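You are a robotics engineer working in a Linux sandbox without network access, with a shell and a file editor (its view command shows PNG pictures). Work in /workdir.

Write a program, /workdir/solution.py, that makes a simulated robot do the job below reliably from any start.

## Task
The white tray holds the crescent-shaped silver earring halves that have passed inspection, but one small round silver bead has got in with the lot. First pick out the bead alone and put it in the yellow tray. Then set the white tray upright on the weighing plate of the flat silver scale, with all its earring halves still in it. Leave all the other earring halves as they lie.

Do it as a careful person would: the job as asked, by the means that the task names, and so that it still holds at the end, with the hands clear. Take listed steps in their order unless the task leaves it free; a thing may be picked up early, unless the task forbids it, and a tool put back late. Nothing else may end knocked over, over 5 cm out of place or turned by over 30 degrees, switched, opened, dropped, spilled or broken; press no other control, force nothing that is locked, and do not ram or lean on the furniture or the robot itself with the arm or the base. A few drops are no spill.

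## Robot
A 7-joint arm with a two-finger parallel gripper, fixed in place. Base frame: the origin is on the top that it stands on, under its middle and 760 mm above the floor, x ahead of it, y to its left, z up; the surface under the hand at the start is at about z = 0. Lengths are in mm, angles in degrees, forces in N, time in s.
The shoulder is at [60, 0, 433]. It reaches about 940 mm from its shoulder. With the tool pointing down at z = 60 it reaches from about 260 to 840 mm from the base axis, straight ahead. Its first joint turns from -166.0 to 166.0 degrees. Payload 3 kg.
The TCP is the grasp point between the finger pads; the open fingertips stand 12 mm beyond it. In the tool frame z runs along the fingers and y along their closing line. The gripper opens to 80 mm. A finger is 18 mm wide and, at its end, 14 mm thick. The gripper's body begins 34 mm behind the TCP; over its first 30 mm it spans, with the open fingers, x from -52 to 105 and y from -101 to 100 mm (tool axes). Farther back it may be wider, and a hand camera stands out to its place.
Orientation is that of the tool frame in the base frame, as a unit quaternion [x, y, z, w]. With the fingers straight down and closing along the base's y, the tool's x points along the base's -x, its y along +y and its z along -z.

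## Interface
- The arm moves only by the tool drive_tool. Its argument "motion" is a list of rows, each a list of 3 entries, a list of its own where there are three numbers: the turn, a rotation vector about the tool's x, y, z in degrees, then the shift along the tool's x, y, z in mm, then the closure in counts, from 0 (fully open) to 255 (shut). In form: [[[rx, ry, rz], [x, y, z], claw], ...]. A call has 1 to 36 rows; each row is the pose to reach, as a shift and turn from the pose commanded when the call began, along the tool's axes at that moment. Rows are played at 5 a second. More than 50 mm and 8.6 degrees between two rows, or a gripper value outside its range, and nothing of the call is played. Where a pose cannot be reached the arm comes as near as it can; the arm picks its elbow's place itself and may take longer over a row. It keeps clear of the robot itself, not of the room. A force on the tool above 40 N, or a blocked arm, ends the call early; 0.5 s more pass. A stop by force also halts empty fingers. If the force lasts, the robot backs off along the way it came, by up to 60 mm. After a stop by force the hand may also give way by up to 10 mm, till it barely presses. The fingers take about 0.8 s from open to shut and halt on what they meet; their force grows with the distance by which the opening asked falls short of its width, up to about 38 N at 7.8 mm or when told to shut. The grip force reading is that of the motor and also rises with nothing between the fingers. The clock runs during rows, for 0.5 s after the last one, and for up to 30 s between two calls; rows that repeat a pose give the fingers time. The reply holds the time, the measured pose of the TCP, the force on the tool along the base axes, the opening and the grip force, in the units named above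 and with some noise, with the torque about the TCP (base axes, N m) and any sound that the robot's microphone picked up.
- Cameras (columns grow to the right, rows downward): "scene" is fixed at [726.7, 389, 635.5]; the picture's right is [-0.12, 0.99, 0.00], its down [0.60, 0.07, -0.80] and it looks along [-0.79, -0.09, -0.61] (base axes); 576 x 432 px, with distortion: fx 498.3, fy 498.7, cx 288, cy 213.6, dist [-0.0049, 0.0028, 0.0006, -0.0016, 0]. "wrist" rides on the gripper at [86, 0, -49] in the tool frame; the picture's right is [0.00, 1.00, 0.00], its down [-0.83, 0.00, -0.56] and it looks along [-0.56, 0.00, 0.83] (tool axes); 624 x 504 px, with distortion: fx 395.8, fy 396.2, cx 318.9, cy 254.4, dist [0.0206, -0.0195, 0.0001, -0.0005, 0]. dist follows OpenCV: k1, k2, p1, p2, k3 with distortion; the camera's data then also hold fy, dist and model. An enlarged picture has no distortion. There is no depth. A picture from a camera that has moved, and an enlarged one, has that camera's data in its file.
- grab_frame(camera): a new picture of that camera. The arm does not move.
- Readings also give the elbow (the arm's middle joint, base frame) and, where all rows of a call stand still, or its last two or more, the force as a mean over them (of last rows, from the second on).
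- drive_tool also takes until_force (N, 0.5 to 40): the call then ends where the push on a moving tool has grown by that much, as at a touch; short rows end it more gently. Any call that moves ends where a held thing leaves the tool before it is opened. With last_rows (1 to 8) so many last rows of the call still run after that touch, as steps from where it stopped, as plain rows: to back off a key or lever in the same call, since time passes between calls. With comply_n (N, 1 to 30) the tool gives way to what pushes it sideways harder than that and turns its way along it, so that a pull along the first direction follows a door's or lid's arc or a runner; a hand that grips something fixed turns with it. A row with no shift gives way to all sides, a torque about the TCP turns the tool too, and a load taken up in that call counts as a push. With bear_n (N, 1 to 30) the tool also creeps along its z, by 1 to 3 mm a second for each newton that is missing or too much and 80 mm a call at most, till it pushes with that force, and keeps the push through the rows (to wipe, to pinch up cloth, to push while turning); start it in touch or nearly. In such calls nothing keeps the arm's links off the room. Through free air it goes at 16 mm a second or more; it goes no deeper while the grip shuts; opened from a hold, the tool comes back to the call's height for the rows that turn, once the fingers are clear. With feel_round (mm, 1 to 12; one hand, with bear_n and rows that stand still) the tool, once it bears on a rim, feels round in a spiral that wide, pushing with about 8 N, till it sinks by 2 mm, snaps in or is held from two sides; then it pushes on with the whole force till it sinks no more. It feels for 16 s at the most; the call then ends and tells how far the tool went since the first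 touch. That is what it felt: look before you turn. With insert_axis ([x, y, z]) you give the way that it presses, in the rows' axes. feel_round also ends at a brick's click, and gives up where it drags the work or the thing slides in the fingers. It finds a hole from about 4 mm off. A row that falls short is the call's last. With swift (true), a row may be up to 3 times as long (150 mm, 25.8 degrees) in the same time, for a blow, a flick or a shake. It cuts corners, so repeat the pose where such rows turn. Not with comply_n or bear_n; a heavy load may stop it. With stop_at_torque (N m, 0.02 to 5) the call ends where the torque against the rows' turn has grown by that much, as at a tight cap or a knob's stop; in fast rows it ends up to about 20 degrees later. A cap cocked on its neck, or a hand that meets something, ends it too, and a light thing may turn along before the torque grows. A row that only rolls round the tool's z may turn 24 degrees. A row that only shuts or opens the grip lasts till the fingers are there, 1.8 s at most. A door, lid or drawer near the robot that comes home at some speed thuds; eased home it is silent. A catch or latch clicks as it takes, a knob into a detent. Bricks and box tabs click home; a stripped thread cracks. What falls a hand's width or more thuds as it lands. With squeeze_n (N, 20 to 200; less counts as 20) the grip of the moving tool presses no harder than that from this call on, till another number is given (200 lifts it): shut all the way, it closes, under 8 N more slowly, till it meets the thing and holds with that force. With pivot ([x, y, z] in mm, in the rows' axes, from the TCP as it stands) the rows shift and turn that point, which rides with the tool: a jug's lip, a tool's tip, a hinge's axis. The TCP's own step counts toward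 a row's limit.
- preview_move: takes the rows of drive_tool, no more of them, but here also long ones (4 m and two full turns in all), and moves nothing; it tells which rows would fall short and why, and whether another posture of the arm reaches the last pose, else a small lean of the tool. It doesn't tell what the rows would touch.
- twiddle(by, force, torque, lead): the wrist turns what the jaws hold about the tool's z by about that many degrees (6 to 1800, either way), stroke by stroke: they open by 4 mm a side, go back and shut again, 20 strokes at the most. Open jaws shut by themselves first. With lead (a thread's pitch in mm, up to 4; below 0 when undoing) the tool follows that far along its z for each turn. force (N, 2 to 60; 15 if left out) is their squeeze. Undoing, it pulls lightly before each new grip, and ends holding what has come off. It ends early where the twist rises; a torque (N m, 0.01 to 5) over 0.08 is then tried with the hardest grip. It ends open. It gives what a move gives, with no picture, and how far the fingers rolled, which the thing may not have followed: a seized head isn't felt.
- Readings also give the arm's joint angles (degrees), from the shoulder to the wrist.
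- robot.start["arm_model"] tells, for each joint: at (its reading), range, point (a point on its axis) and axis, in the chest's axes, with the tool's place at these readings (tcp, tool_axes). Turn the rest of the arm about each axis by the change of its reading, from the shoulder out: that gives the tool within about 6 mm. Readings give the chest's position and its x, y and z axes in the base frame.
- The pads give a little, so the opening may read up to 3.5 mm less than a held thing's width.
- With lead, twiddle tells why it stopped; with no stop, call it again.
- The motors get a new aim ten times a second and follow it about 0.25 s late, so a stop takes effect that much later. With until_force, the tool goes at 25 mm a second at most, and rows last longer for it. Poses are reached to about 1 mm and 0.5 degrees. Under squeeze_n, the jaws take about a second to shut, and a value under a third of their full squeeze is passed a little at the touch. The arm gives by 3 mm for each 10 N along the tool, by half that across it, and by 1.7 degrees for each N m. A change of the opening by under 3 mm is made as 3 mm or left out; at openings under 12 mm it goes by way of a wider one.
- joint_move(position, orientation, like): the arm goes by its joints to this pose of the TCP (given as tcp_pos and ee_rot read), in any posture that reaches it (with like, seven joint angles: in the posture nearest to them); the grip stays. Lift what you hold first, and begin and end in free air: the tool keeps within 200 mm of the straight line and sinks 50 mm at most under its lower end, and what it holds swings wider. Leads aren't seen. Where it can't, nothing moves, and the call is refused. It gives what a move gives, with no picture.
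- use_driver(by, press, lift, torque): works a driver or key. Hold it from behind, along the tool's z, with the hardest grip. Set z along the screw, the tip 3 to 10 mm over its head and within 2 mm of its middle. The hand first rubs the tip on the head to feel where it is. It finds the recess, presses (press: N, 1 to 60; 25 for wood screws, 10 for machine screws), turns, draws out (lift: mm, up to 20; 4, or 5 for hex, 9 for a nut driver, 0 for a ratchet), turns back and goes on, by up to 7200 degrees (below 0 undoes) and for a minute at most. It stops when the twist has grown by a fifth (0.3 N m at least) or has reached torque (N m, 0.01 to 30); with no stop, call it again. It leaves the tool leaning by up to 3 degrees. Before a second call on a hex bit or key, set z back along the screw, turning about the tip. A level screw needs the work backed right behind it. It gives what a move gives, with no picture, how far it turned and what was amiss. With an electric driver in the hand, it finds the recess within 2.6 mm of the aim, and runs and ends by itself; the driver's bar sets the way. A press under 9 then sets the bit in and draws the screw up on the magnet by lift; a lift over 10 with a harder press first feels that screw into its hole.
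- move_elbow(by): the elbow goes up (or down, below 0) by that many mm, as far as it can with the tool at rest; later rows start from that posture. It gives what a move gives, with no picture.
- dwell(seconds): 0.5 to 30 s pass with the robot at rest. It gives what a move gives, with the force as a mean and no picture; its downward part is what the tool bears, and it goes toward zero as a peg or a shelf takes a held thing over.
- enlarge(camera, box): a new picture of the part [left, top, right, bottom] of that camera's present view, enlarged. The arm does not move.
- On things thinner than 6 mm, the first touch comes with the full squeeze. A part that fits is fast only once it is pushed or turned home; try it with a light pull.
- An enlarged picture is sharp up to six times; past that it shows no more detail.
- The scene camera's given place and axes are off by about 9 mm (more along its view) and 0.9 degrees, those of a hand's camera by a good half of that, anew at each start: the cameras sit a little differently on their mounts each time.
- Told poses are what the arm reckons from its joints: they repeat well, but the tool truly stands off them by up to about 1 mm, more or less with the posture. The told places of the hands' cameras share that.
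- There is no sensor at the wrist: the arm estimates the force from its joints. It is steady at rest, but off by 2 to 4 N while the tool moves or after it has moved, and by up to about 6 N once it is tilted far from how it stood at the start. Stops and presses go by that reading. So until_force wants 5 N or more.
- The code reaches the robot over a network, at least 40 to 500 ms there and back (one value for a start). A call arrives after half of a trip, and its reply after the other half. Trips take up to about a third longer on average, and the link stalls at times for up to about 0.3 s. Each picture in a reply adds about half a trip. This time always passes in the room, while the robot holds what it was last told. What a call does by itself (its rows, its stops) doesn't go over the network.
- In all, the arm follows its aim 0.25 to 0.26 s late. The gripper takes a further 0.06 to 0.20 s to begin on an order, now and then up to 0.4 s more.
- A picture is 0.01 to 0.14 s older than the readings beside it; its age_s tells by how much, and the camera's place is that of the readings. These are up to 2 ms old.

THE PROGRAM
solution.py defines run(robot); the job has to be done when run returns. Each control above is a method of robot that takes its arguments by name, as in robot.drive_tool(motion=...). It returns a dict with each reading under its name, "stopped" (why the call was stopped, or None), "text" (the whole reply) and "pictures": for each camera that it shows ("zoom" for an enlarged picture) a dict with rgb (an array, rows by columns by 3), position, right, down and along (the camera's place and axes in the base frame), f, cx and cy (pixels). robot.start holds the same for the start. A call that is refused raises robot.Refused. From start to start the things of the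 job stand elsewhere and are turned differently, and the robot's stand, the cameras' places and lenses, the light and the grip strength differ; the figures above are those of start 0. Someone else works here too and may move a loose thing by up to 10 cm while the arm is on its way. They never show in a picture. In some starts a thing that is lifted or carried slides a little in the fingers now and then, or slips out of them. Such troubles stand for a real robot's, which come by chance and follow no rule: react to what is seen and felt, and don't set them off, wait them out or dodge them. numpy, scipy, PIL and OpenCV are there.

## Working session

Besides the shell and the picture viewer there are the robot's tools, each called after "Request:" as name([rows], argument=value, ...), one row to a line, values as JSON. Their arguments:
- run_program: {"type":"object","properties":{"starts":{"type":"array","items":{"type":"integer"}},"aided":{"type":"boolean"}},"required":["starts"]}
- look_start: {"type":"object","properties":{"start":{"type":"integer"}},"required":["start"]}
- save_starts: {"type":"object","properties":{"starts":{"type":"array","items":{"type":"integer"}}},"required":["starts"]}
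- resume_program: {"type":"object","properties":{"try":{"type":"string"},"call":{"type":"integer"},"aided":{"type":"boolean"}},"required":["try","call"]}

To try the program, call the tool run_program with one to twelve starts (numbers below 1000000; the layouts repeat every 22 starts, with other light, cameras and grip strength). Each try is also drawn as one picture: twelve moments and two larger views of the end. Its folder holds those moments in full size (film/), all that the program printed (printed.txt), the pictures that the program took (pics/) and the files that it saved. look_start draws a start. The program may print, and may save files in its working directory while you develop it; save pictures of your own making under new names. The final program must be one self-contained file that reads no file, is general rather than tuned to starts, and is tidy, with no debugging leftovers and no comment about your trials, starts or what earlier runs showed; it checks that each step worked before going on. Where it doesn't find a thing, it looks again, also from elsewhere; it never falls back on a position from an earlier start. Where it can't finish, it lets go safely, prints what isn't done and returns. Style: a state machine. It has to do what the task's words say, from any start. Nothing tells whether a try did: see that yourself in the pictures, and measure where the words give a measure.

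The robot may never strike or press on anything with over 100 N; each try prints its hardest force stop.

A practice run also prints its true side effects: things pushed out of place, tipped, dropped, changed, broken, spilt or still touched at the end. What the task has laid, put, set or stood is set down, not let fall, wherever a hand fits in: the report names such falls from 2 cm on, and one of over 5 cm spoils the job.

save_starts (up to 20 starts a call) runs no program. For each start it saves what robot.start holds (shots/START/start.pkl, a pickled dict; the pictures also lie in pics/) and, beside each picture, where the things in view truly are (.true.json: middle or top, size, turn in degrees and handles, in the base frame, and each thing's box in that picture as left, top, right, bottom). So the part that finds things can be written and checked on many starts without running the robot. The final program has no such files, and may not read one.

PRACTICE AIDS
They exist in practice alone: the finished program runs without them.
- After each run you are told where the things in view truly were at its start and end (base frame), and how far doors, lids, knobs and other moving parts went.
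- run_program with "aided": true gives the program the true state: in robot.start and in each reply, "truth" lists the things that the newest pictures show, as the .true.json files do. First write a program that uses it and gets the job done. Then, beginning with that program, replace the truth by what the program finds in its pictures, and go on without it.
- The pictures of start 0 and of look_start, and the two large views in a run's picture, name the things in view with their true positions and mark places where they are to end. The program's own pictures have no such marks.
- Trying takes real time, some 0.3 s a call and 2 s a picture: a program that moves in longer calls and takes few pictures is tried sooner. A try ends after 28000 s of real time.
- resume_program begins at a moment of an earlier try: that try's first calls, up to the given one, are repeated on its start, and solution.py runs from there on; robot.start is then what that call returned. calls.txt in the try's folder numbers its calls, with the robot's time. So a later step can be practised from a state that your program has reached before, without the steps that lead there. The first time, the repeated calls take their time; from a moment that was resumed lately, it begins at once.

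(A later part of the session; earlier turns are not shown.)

View /tmp/m_a.png

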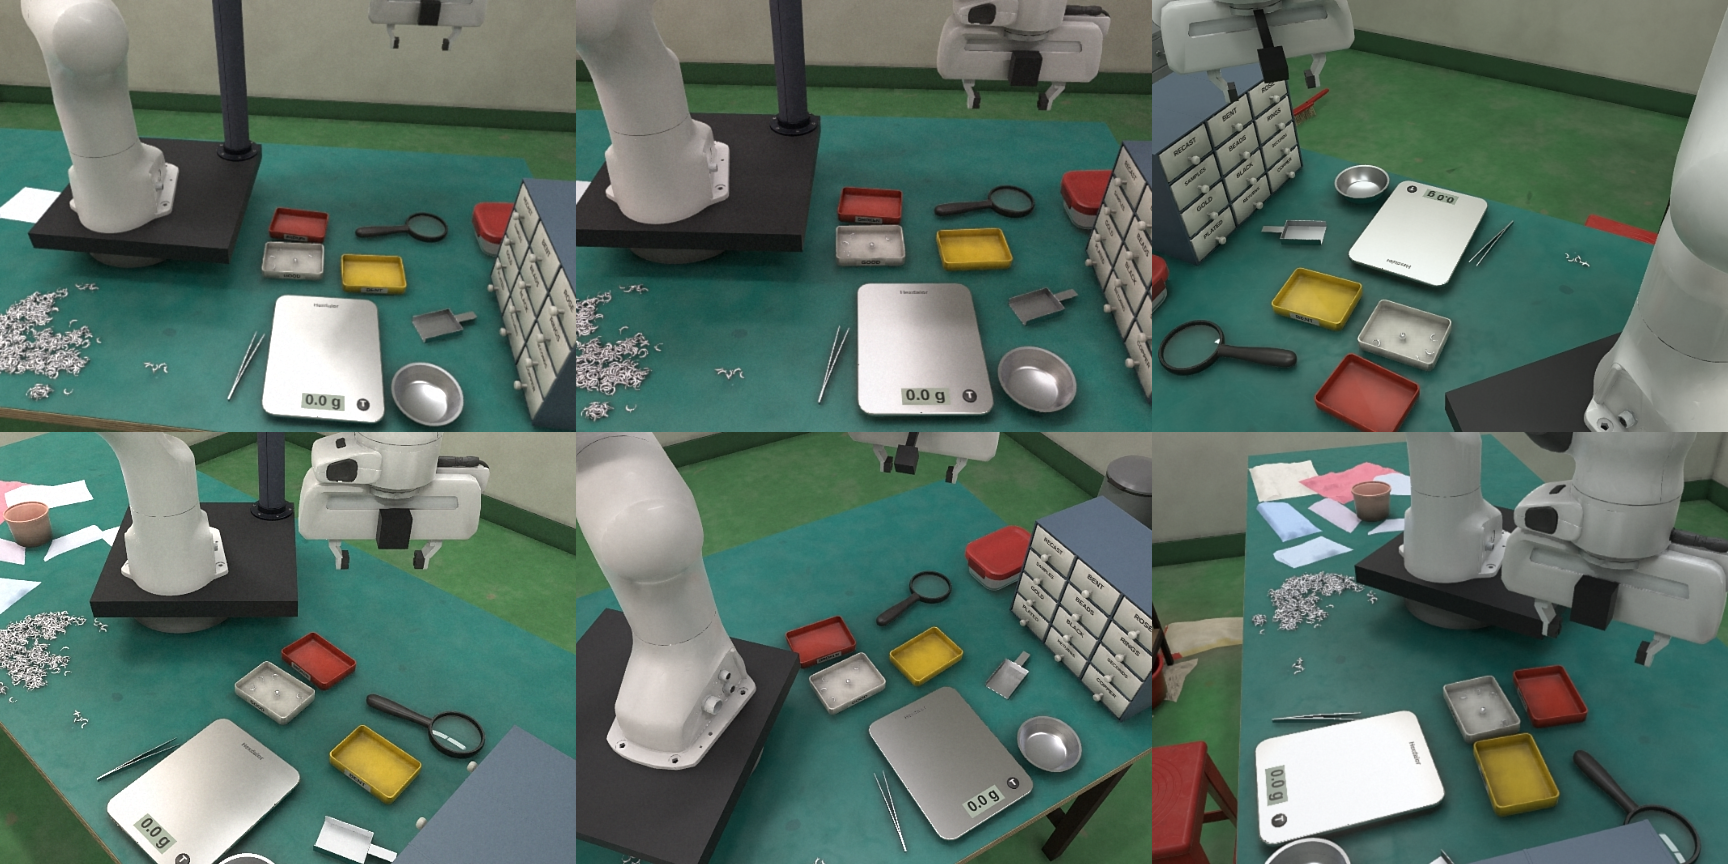

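View /tmp/w_a.png

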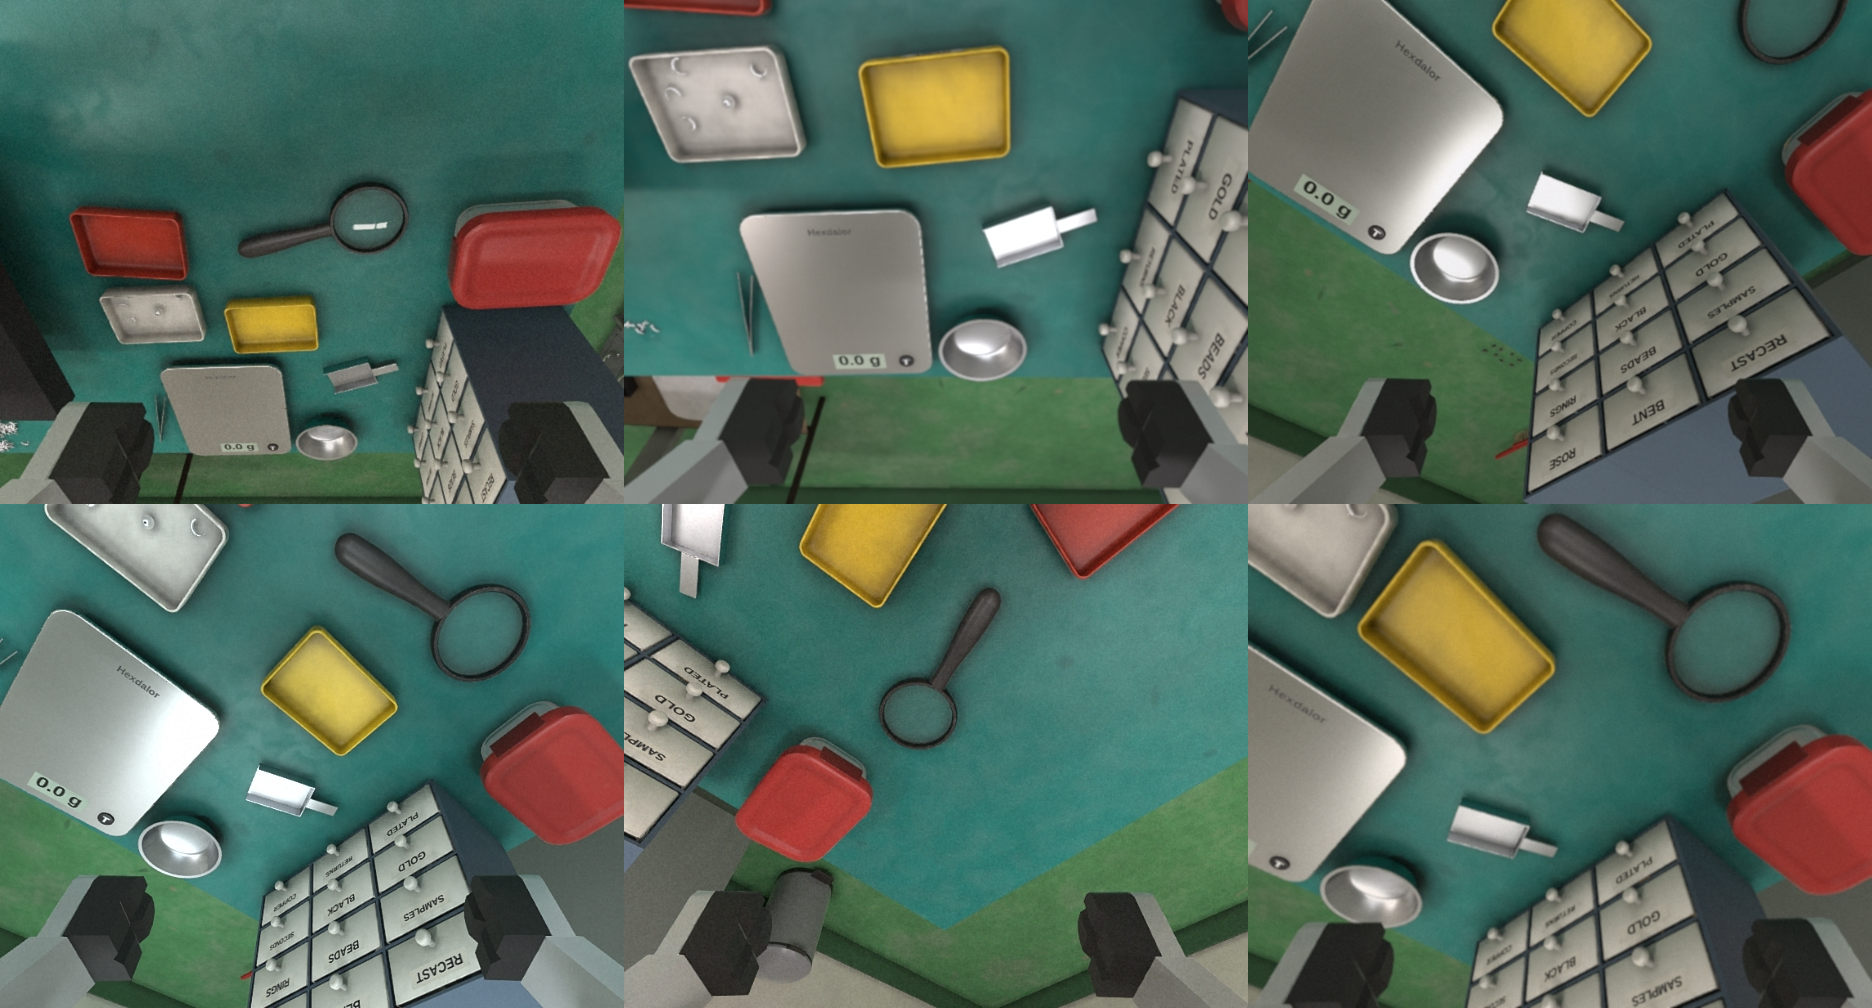

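```bash
cd /workdir; cat > /tmp/m.py <<'E'
import cv2, numpy as np
for name,ids in (('b',range(6,22)),('c',range(22,38))):
    ims=[cv2.resize(cv2.imread(f'shots/{i}/pics/000_scene.png'),(480,360)) for i in ids]
    for i,x in zip(ids,ims): cv2.putText(x,str(i),(5,25),0,0.8,(0,0,255),2)
    cv2.imwrite(f'/tmp/m_{name}.png',np.vstack([np.hstack(ims[k*4:k*4+4]) for k in range(4)]))
E
python3 /tmp/m.py; python3 - <<'E'
import pickle,numpy as np
for i in range(40):
    s=pickle.load(open(f'/workdir/shots/{i}/start.pkl','rb'))
    p=s['pictures']['scene'];w=s['pictures']['wrist']
    print(i,s['ee_rot'],s['joint angles'],s['chest position'],p['position'],p['f'],p['rgb'].shape,w['f'],w['rgb'].shape,np.round(w['position']-s['tcp_pos'],1))
E
```

```text
0 [0.0, 1.0, 0.0, 0.0] [128.8, 11.8, -13.0, 118.5, 3.5, 50.1, 113.9] [-0.1, 0.1, 432.9] [726.7 389.  635.5] 498.3 (432, 576, 3) 395.8 (504, 624, 3) [-86.4  -0.8  49.4]
1 [0.0, 1.0, 0.0, 0.0] [88.0, 4.2, 0.5, 137.7, 0.0, 38.1, 88.5] [0.1, -0.0, 433.1] [749.8 309.8 636.9] 575.9 (432, 576, 3) 395.8 (504, 624, 3) [-86.1  -0.6  49.4]
2 [0.001, 1.0, 0.0, 0.0] [36.7, 1.5, 0.6, 132.9, 0.0, 45.6, 37.4] [-0.1, 0.0, 432.9] [-172.4  351.   650.8] 575.9 (432, 576, 3) 395.8 (504, 624, 3) [-86.3  -0.6  49.2]
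3 [0.002, 1.0, 0.0, -0.001] [46.7, -11.5, 1.9, 152.5, 0.7, 39.1, 48.1] [0.0, -0.1, 433.2] [904.8 187.3 686.8] 575.9 (432, 576, 3) 395.8 (504, 624, 3) [-86.   -0.3  49.3]
4 [-0.002, 1.0, 0.0, -0.001] [-43.1, -21.2, -0.2, 156.3, -0.2, 45.1, -43.3] [-0.1, -0.1, 433.0] [-343.1 -381.8  762.5] 546.0 (432, 576, 3) 395.8 (504, 624, 3) [-85.9  -1.2  49.5]
5 [0.0, 1.0, 0.0, 0.001] [49.6, 2.8, 0.2, 148.1, 0.0, 29.0, 49.8] [0.0, -0.0, 432.9] [815.3 443.2 582.1] 575.9 (432, 576, 3) 395.8 (504, 624, 3) [-86.2  -0.9  49.2]
6 [0.0, 1.0, 0.0, 0.0] [10.3, -6.8, 2.6, 150.4, 0.5, 36.4, 12.4] [-0.1, -0.0, 433.1] [-26.2 653.7 529.8] 575.9 (432, 576, 3) 395.8 (504, 624, 3) [-86.5  -0.7  49.1]
7 [0.0, 1.0, -0.001, 0.0] [38.6, 5.1, 0.7, 134.0, -0.1, 40.9, 39.3] [0.0, -0.1, 432.9] [ 663.4 -269.4  714.5] 572.2 (432, 576, 3) 395.8 (504, 624, 3) [-86.3  -1.1  49.3]
8 [0.0, 1.0, 0.0, 0.0] [-22.4, 2.6, 23.3, 140.5, -1.7, 37.1, 2.3] [-0.0, 0.1, 433.0] [125.7 562.9 722.8] 534.2 (432, 576, 3) 395.8 (504, 624, 3) [-86.1  -0.9  49.1]
9 [0.0, 1.0, 0.0, 0.001] [5.1, 7.4, 0.3, 142.0, 0.0, 30.5, 5.4] [0.2, -0.0, 432.9] [-81.9 381.2 725. ] 575.9 (432, 576, 3) 395.8 (504, 624, 3) [-86.1  -0.8  48.7]
10 [0.0, 1.0, 0.0, 0.0] [66.1, 2.1, 0.1, 133.4, 0.0, 44.4, 66.2] [-0.0, -0.2, 433.1] [-286.3  307.4  652.3] 575.9 (432, 576, 3) 395.8 (504, 624, 3) [-90.5  -1.   46.1]
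11 [0.0, 1.0, 0.0, 0.0] [56.3, -19.4, 2.3, 154.2, 1.1, 45.2, 57.7] [-0.1, -0.1, 433.0] [ 591.2 -438.1  559.6] 532.2 (432, 576, 3) 395.8 (504, 624, 3) [-86.2  -0.7  49.1]
12 [0.0, 1.0, 0.0, 0.0] [74.0, -6.9, 3.1, 146.3, 0.6, 40.6, 76.6] [0.0, 0.1, 432.8] [987.6  49.4 998.7] 575.9 (432, 576, 3) 395.8 (504, 624, 3) [-86.   -0.8  49.3]
13 [0.0, 1.0, 0.0, 0.0] [40.4, 4.0, 0.0, 133.4, 0.0, 42.6, 40.5] [0.0, -0.0, 433.0] [ -7.8 444.5 744.5] 551.6 (432, 576, 3) 395.8 (504, 624, 3) [-86.2  -0.7  49.3]
14 [0.002, 1.0, 0.0, -0.001] [30.4, -0.5, 1.2, 136.3, 0.0, 44.3, 31.8] [0.1, 0.1, 433.1] [ 725.9 -256.3  684.4] 575.9 (432, 576, 3) 395.8 (504, 624, 3) [-86.3  -0.5  49.2]
15 [0.002, 1.0, 0.0, -0.001] [41.5, 7.8, 0.2, 135.8, 0.1, 36.5, 41.7] [-0.2, -0.0, 433.3] [ 49.4 667.2 571.9] 568.8 (432, 576, 3) 395.8 (504, 624, 3) [-86.1  -0.2  49.3]
16 [0.0, 1.0, 0.0, 0.0] [80.1, 9.7, 0.5, 128.2, -0.2, 42.1, 80.7] [-0.1, 0.1, 433.1] [409.5 714.3 772.2] 575.9 (432, 576, 3) 395.8 (504, 624, 3) [-86.2  -0.6  49.2]
17 [0.0, 1.0, -0.001, 0.0] [66.9, -2.2, 1.9, 146.4, 0.1, 35.9, 68.8] [-0.1, -0.2, 433.1] [675.7 349.5 757.9] 551.9 (432, 576, 3) 395.8 (504, 624, 3) [-86.3  -0.4  49.1]
18 [0.0, 1.0, 0.0, 0.0] [33.3, 8.6, 0.1, 135.6, 0.0, 35.9, 33.4] [0.1, -0.0, 433.0] [-83.1 374.7 721.6] 575.9 (432, 576, 3) 395.8 (504, 624, 3) [-86.1  -0.7  49.3]
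19 [0.001, 1.0, 0.0, 0.001] [53.7, 7.7, 2.0, 143.4, -0.6, 28.8, 56.3] [-0.1, 0.0, 432.9] [976.2 657.8 808.7] 575.9 (432, 576, 3) 395.8 (504, 624, 3) [-86.2  -0.7  49.1]
20 [0.001, 1.0, 0.0, 0.0] [1.1, 4.4, 1.0, 144.8, -0.2, 30.7, 2.3] [-0.1, 0.1, 433.0] [-63.8 462.3 681.8] 575.9 (432, 576, 3) 395.8 (504, 624, 3) [-85.9  -0.6  49.2]
21 [0.0, 1.0, 0.0, 0.0] [9.6, -11.3, 2.3, 149.1, 0.7, 42.2, 11.4] [-0.1, 0.1, 433.0] [-223.1  396.1  556.9] 575.9 (432, 576, 3) 395.8 (504, 624, 3) [-86.1  -0.9  49.3]
22 [0.0, 1.0, 0.0, 0.0] [68.7, -16.5, 36.9, 148.9, 13.9, 45.2, 94.6] [0.0, -0.1, 432.9] [427.1 727.6 686.4] 575.9 (432, 576, 3) 395.8 (504, 624, 3) [-84.9  -0.7  47.2]
23 [0.0, 1.0, 0.0, 0.0] [48.4, -48.8, 74.1, 158.2, 58.9, 57.7, 73.4] [-0.1, -0.0, 433.0] [298.6 811.3 683.2] 551.1 (432, 576, 3) 395.8 (504, 624, 3) [-86.1  -0.9  49.5]
24 [0.001, 1.0, 0.0, 0.0] [77.6, -10.7, 4.0, 153.2, 1.2, 37.5, 80.6] [-0.1, 0.1, 432.9] [719.9 281.8 779.2] 551.5 (432, 576, 3) 395.8 (504, 624, 3) [-86.   -0.6  49.4]
25 [0.0, 1.0, 0.0, 0.0] [41.7, 2.2, 0.6, 132.4, 0.0, 45.4, 42.3] [0.1, 0.2, 432.9] [-87.1 600.  588.5] 553.6 (432, 576, 3) 395.8 (504, 624, 3) [-86.1  -0.9  49.5]
26 [0.0, 1.0, 0.0, 0.0] [-35.6, -7.9, -0.3, 152.3, -0.1, 35.6, -35.9] [-0.0, -0.0, 433.0] [ 309.1 -809.9  594.7] 575.9 (432, 576, 3) 395.8 (504, 624, 3) [-86.2  -1.4  49.2]
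27 [-0.003, 1.0, -0.001, 0.001] [34.8, -0.1, 1.2, 139.5, -0.2, 40.6, 35.8] [-0.2, 0.1, 433.0] [-92.6 336.2 730.1] 575.9 (432, 576, 3) 395.8 (504, 624, 3) [-86.3  -1.   49. ]
28 [0.0, 1.0, 0.0, 0.0] [58.2, -3.7, 3.3, 150.3, 0.4, 33.4, 61.2] [-0.2, 0.1, 432.9] [871.2 775.9 854.2] 575.9 (432, 576, 3) 395.8 (504, 624, 3) [-86.   -0.8  49.2]
29 [0.0, 1.0, 0.0, 0.0] [35.4, 7.3, 0.6, 135.0, -0.2, 37.7, 36.1] [0.0, -0.0, 433.1] [  7.3 589.4 629.7] 559.3 (432, 576, 3) 395.8 (504, 624, 3) [-86.   -0.8  49. ]
30 [0.0, 1.0, 0.0, 0.0] [60.5, 6.1, -0.1, 142.6, 0.0, 31.3, 60.4] [-0.0, -0.2, 433.0] [740.2 125.  764.2] 553.1 (432, 576, 3) 395.8 (504, 624, 3) [-86.3  -1.   48.9]
31 [-0.001, 1.0, -0.001, 0.001] [0.4, -10.9, -3.0, 149.4, -1.0, 41.4, -1.8] [-0.0, -0.2, 432.9] [-52.8 536.3 628.8] 550.9 (432, 576, 3) 395.8 (504, 624, 3) [-85.9  -0.7  49.2]
32 [0.0, 1.0, 0.0, 0.0] [-3.3, 10.3, 1.0, 137.6, -0.3, 32.1, -2.1] [-0.1, 0.0, 433.0] [881.6 369.8 679.8] 575.9 (432, 576, 3) 395.8 (504, 624, 3) [-86.3  -0.8  49.5]
33 [0.0, 1.0, 0.0, 0.0] [20.7, -5.7, -26.1, 147.3, -4.1, 37.9, -2.1] [-0.1, 0.1, 432.8] [-106.7  392.7  694.3] 575.9 (432, 576, 3) 395.8 (504, 624, 3) [-86.2  -0.8  49. ]
34 [0.0, 1.0, 0.0, 0.0] [47.2, -7.4, 2.4, 153.2, 0.5, 34.2, 49.1] [-0.0, -0.2, 433.0] [ 622.9 -390.3  628.9] 567.0 (432, 576, 3) 395.8 (504, 624, 3) [-86.1  -0.8  49. ]
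35 [0.001, 1.0, 0.0, 0.0] [78.2, 12.7, -0.1, 132.9, 0.0, 34.4, 78.2] [-0.2, 0.0, 433.0] [723.8 201.2 789. ] 570.7 (432, 576, 3) 395.8 (504, 624, 3) [-86.   -0.8  49.3]
36 [0.002, 1.0, 0.001, 0.0] [39.0, 4.3, 0.8, 133.7, 0.0, 41.9, 40.0] [0.1, -0.1, 433.0] [ 640.8 -314.4  689.7] 567.8 (432, 576, 3) 395.8 (504, 624, 3) [-85.1  -0.4  48.5]
37 [-0.002, 1.0, -0.001, 0.001] [2.3, -5.9, -1.9, 142.3, -0.4, 43.5, 0.6] [0.0, -0.0, 432.9] [265.8 597.3 709.6] 507.2 (432, 576, 3) 395.8 (504, 624, 3) [-86.1  -0.8  49. ]
38 [0.001, 1.0, 0.0, 0.0] [1.5, 10.6, 0.0, 138.7, 0.0, 30.7, 1.6] [-0.0, -0.1, 432.9] [143.4 701.  575.7] 571.6 (432, 576, 3) 395.8 (504, 624, 3) [-86.1  -0.7  48.9]
39 [0.0, 1.0, 0.0, 0.0] [73.9, -2.6, 1.5, 150.0, 0.1, 32.6, 75.3] [-0.1, 0.1, 433.1] [744.  517.9 583.2] 575.9 (432, 576, 3) 395.8 (504, 624, 3) [-86.1  -1.   49.1]
```

View /tmp/m_b.png

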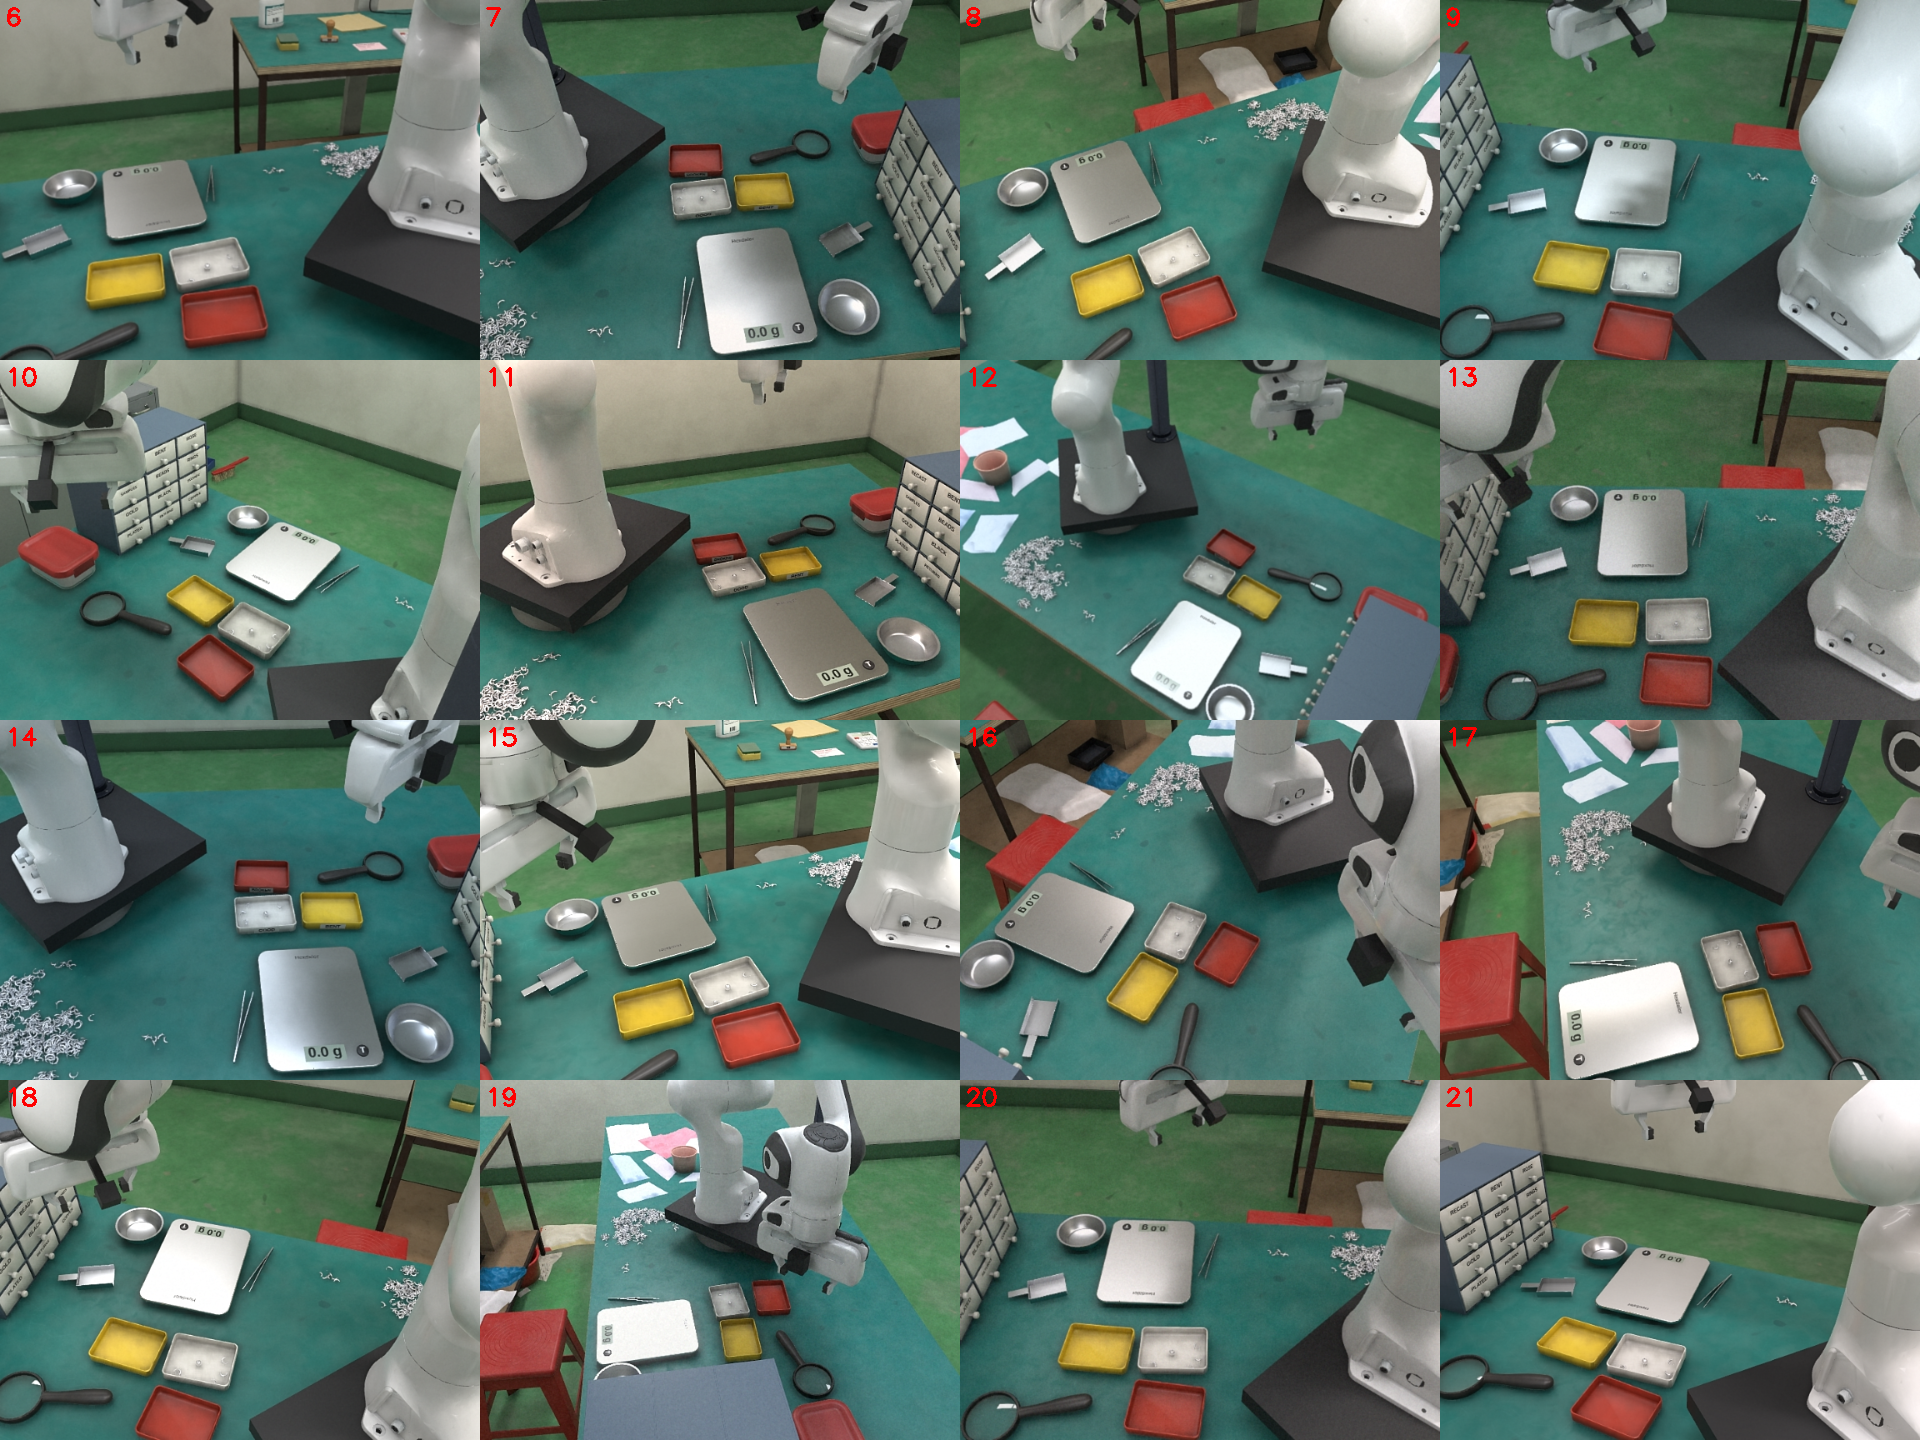

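```bash
cd /workdir; cat > /tmp/o.py <<'E'
import pickle, numpy as np, cv2, sys
def proj(p,P):
    d=P-p['position']; x=d@p['right'];y=d@p['down'];z=d@p['along']
    x=x/z;y=y/z
    k1,k2,p1,p2,k3=p.get('dist',np.zeros(5)); r=x*x+y*y; g=1+k1*r+k2*r*r+k3*r**3
    xd=x*g+2*p1*x*y+p2*(r+2*x*x); yd=y*g+p1*(r+2*y*y)+2*p2*x*y
    return np.stack([p['f']*xd+p['cx'],p.get('fy',p['f'])*yd+p['cy']],-1)
ims=[]
for i in (0,3,4,12,17,19):
    p=pickle.load(open(f'shots/{i}/start.pkl','rb'))['pictures']['scene']
    xs=np.arange(-300,300);X,Y=np.meshgrid(xs,-xs)
    uv=proj(p,np.stack([X,Y,X*0+100.],-1)).astype(np.float32)
    im=cv2.remap(p['rgb'][...,::-1],uv[...,0],uv[...,1],cv2.INTER_LINEAR)
    im=np.clip(im*1.5,0,255).astype(np.uint8)
    for k in range(0,600,100):
        cv2.line(im,(k,0),(k,599),(0,255,255) if k==300 else (0,100,255),1);cv2.line(im,(0,k),(599,k),(0,255,255) if k==300 else (0,100,255),1)
    cv2.putText(im,str(i),(5,25),0,0.8,(0,0,255),2)
    ims.append(im)
cv2.imwrite('/tmp/o.png',np.vstack([np.hstack(ims[:3]),np.hstack(ims[3:])]))
E
python3 /tmp/o.py
```

```text
(no output)
```

View /tmp/o.png

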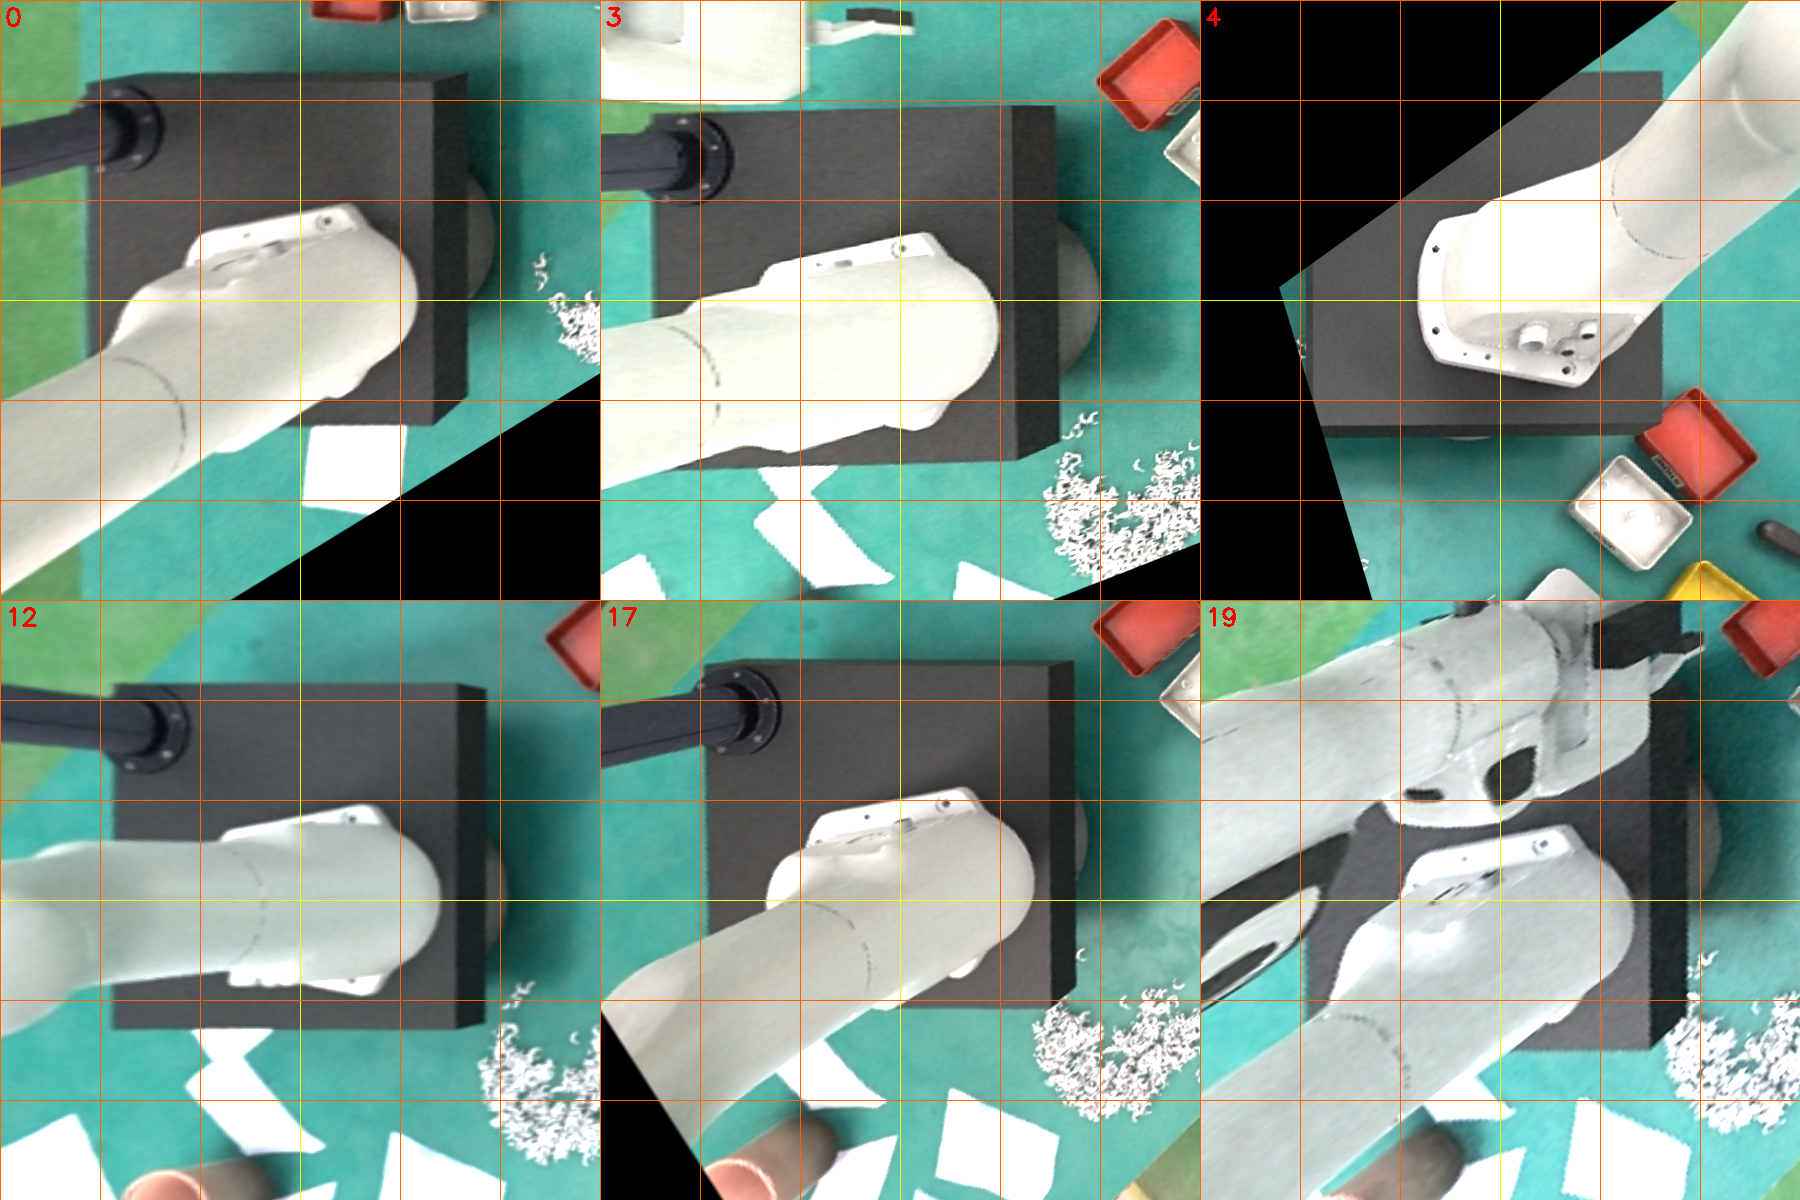

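```bash
mkdir -p /workdir/dev; cd /workdir; cat > dev/base.py <<'E'
import numpy as np, cv2, pickle
from scipy.spatial.transform import Rotation as Rot
def down(h):
    c,s=np.cos(np.radians(h)),np.sin(np.radians(h))
    x=np.array([c,s,0.]);z=np.array([0,0,-1.]);return np.stack([x,np.cross(z,x),z],1)
def counts(w): return int(np.clip(round(255*(1-w/80)),0,255))
class Arm:
    def __init__(s,robot):
        s.r=robot;s.last=robot.start;s.claw=0;s.log=[];s.truth={}
        s.note(robot.start,'start')
    def note(s,rep,tag):
        if 'tcp_pos' in rep: s.last=rep
        for t in rep.get('truth',[]) or []:
            if isinstance(t,dict):
                if t['name']=='silver bead' and t['centre'][2]>100 and t['centre'][1]**2+t['centre'][0]**2>600**2: continue
                s.truth[t['name']]=t
        s.log.append((tag,rep)); return rep
    @property
    def p(s): return np.array(s.last['tcp_pos'],float)
    @property
    def R(s): return Rot.from_quat(s.last['ee_rot']).as_matrix()
    @property
    def heading(s): return np.degrees(np.arctan2(s.R[1,0],s.R[0,0]))
    def rows(s,p,h,step=35,astep=8):
        p0,R0,h0=s.p,s.R,s.heading
        j7=s.last['joint angles'][6]
        dh=(h-h0+180)%360-180
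        da=(np.degrees(np.arctan2(p[1],p[0]-60)-np.arctan2(p0[1],p0[0]-60))+180)%360-180
        dh=min((dh-360,dh,dh+360),key=lambda d:abs(j7+da-d+45))
        n=int(max(1,np.ceil(np.linalg.norm(p-p0)/step),np.ceil(abs(dh)/astep)))
        out=[]
        for k in range(1,n+1):
            t=k/n
            out.append((p0+(p-p0)*t,down(h0+dh*t)))
        return out
    def go(s,p,h,w=None,step=35,**kw):
        p=np.array(p,float)
        if w is not None: s.claw=counts(w)
        way=s.rows(p,h,step)
        while way:
            part,way=way[:30],way[30:]
            p0,R0=s.p,s.R
            m=[[Rot.from_matrix(R0.T@R).as_rotvec(degrees=True).tolist(),(R0.T@(q-p0)).tolist(),s.claw] for q,R in part]
            if not way: m.append(m[-1])
            rep=s.note(s.r.drive_tool(motion=m,**kw),'move')
            print('go',np.round(p,1),round(h,1),'->',rep['tcp_pos'],round(s.heading,1),rep['joint angles'],'F',rep['contact_force'],'w',rep['width'],rep['grip_force'],rep['stopped'],list(rep.get('pictures',{})))
            if rep['stopped']: print(rep['text']);break
        return rep
    def shot(s,cam='wrist',tag='shot'):
        return s.note(s.r.grab_frame(camera=cam),tag)
    def zoom(s,box,cam='wrist',tag='zoom'):
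        return s.note(s.r.enlarge(camera=cam,box=box),tag)
    def save(s): pickle.dump(s.log,open('log.pkl','wb'))
E
cat dev/base.py > solution.py; cat >> solution.py <<'E'
def run(robot):
    a=Arm(robot)
    print(type(robot.start['truth']), str(robot.start['truth'])[:300])
    T=a.truth['good parts tray'];c=np.array(T['centre']);h=T['yaw']
    if np.cos(np.radians(h))*c[0]+np.sin(np.radians(h))*c[1]<0:h+=180
    u=np.array([np.cos(np.radians(h)),np.sin(np.radians(h)),0]);v=np.array([-u[1],u[0],0])
    Z=np.array([0,0,1.]);c[2]=0
    r=a.go(c+u*80+Z*300,h+180);print(r['text'])
    r=a.shot();print(r['text'],list(r))
    a.go(c+u*60+Z*250,h+270);a.shot()
    a.go(c+u*30+Z*250,h);a.shot()
    a.go(c+u*0+Z*150,h);a.shot()
    a.zoom([160,60,470,310])
    a.go(c+u*0+Z*90,h,24);a.shot()
    a.zoom([160,100,470,350])
    a.zoom([220,330,420,490])
    a.shot('scene')
    b=np.array(a.truth['silver bead']['centre']);print(b)
    a.go([b[0],b[1],45],h,24);a.go([b[0],b[1],45],h,24);a.shot()
    a.go([b[0],b[1],22],h,24,step=5);a.shot()
    a.go([b[0],b[1],10],h,24,step=2,until_force=6);a.shot()
    p=a.p
    a.go(p+Z*2,h,24,step=2);a.shot()
    a.zoom([220,330,420,490])
    a.go(a.p,h,0);a.shot()
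    a.go(a.p+Z*25,h,0,step=5);a.shot();a.zoom([220,330,420,490])
    a.shot('scene')
    print(a.truth['silver bead'])
    a.save()
E
```

```text
(no output)
```

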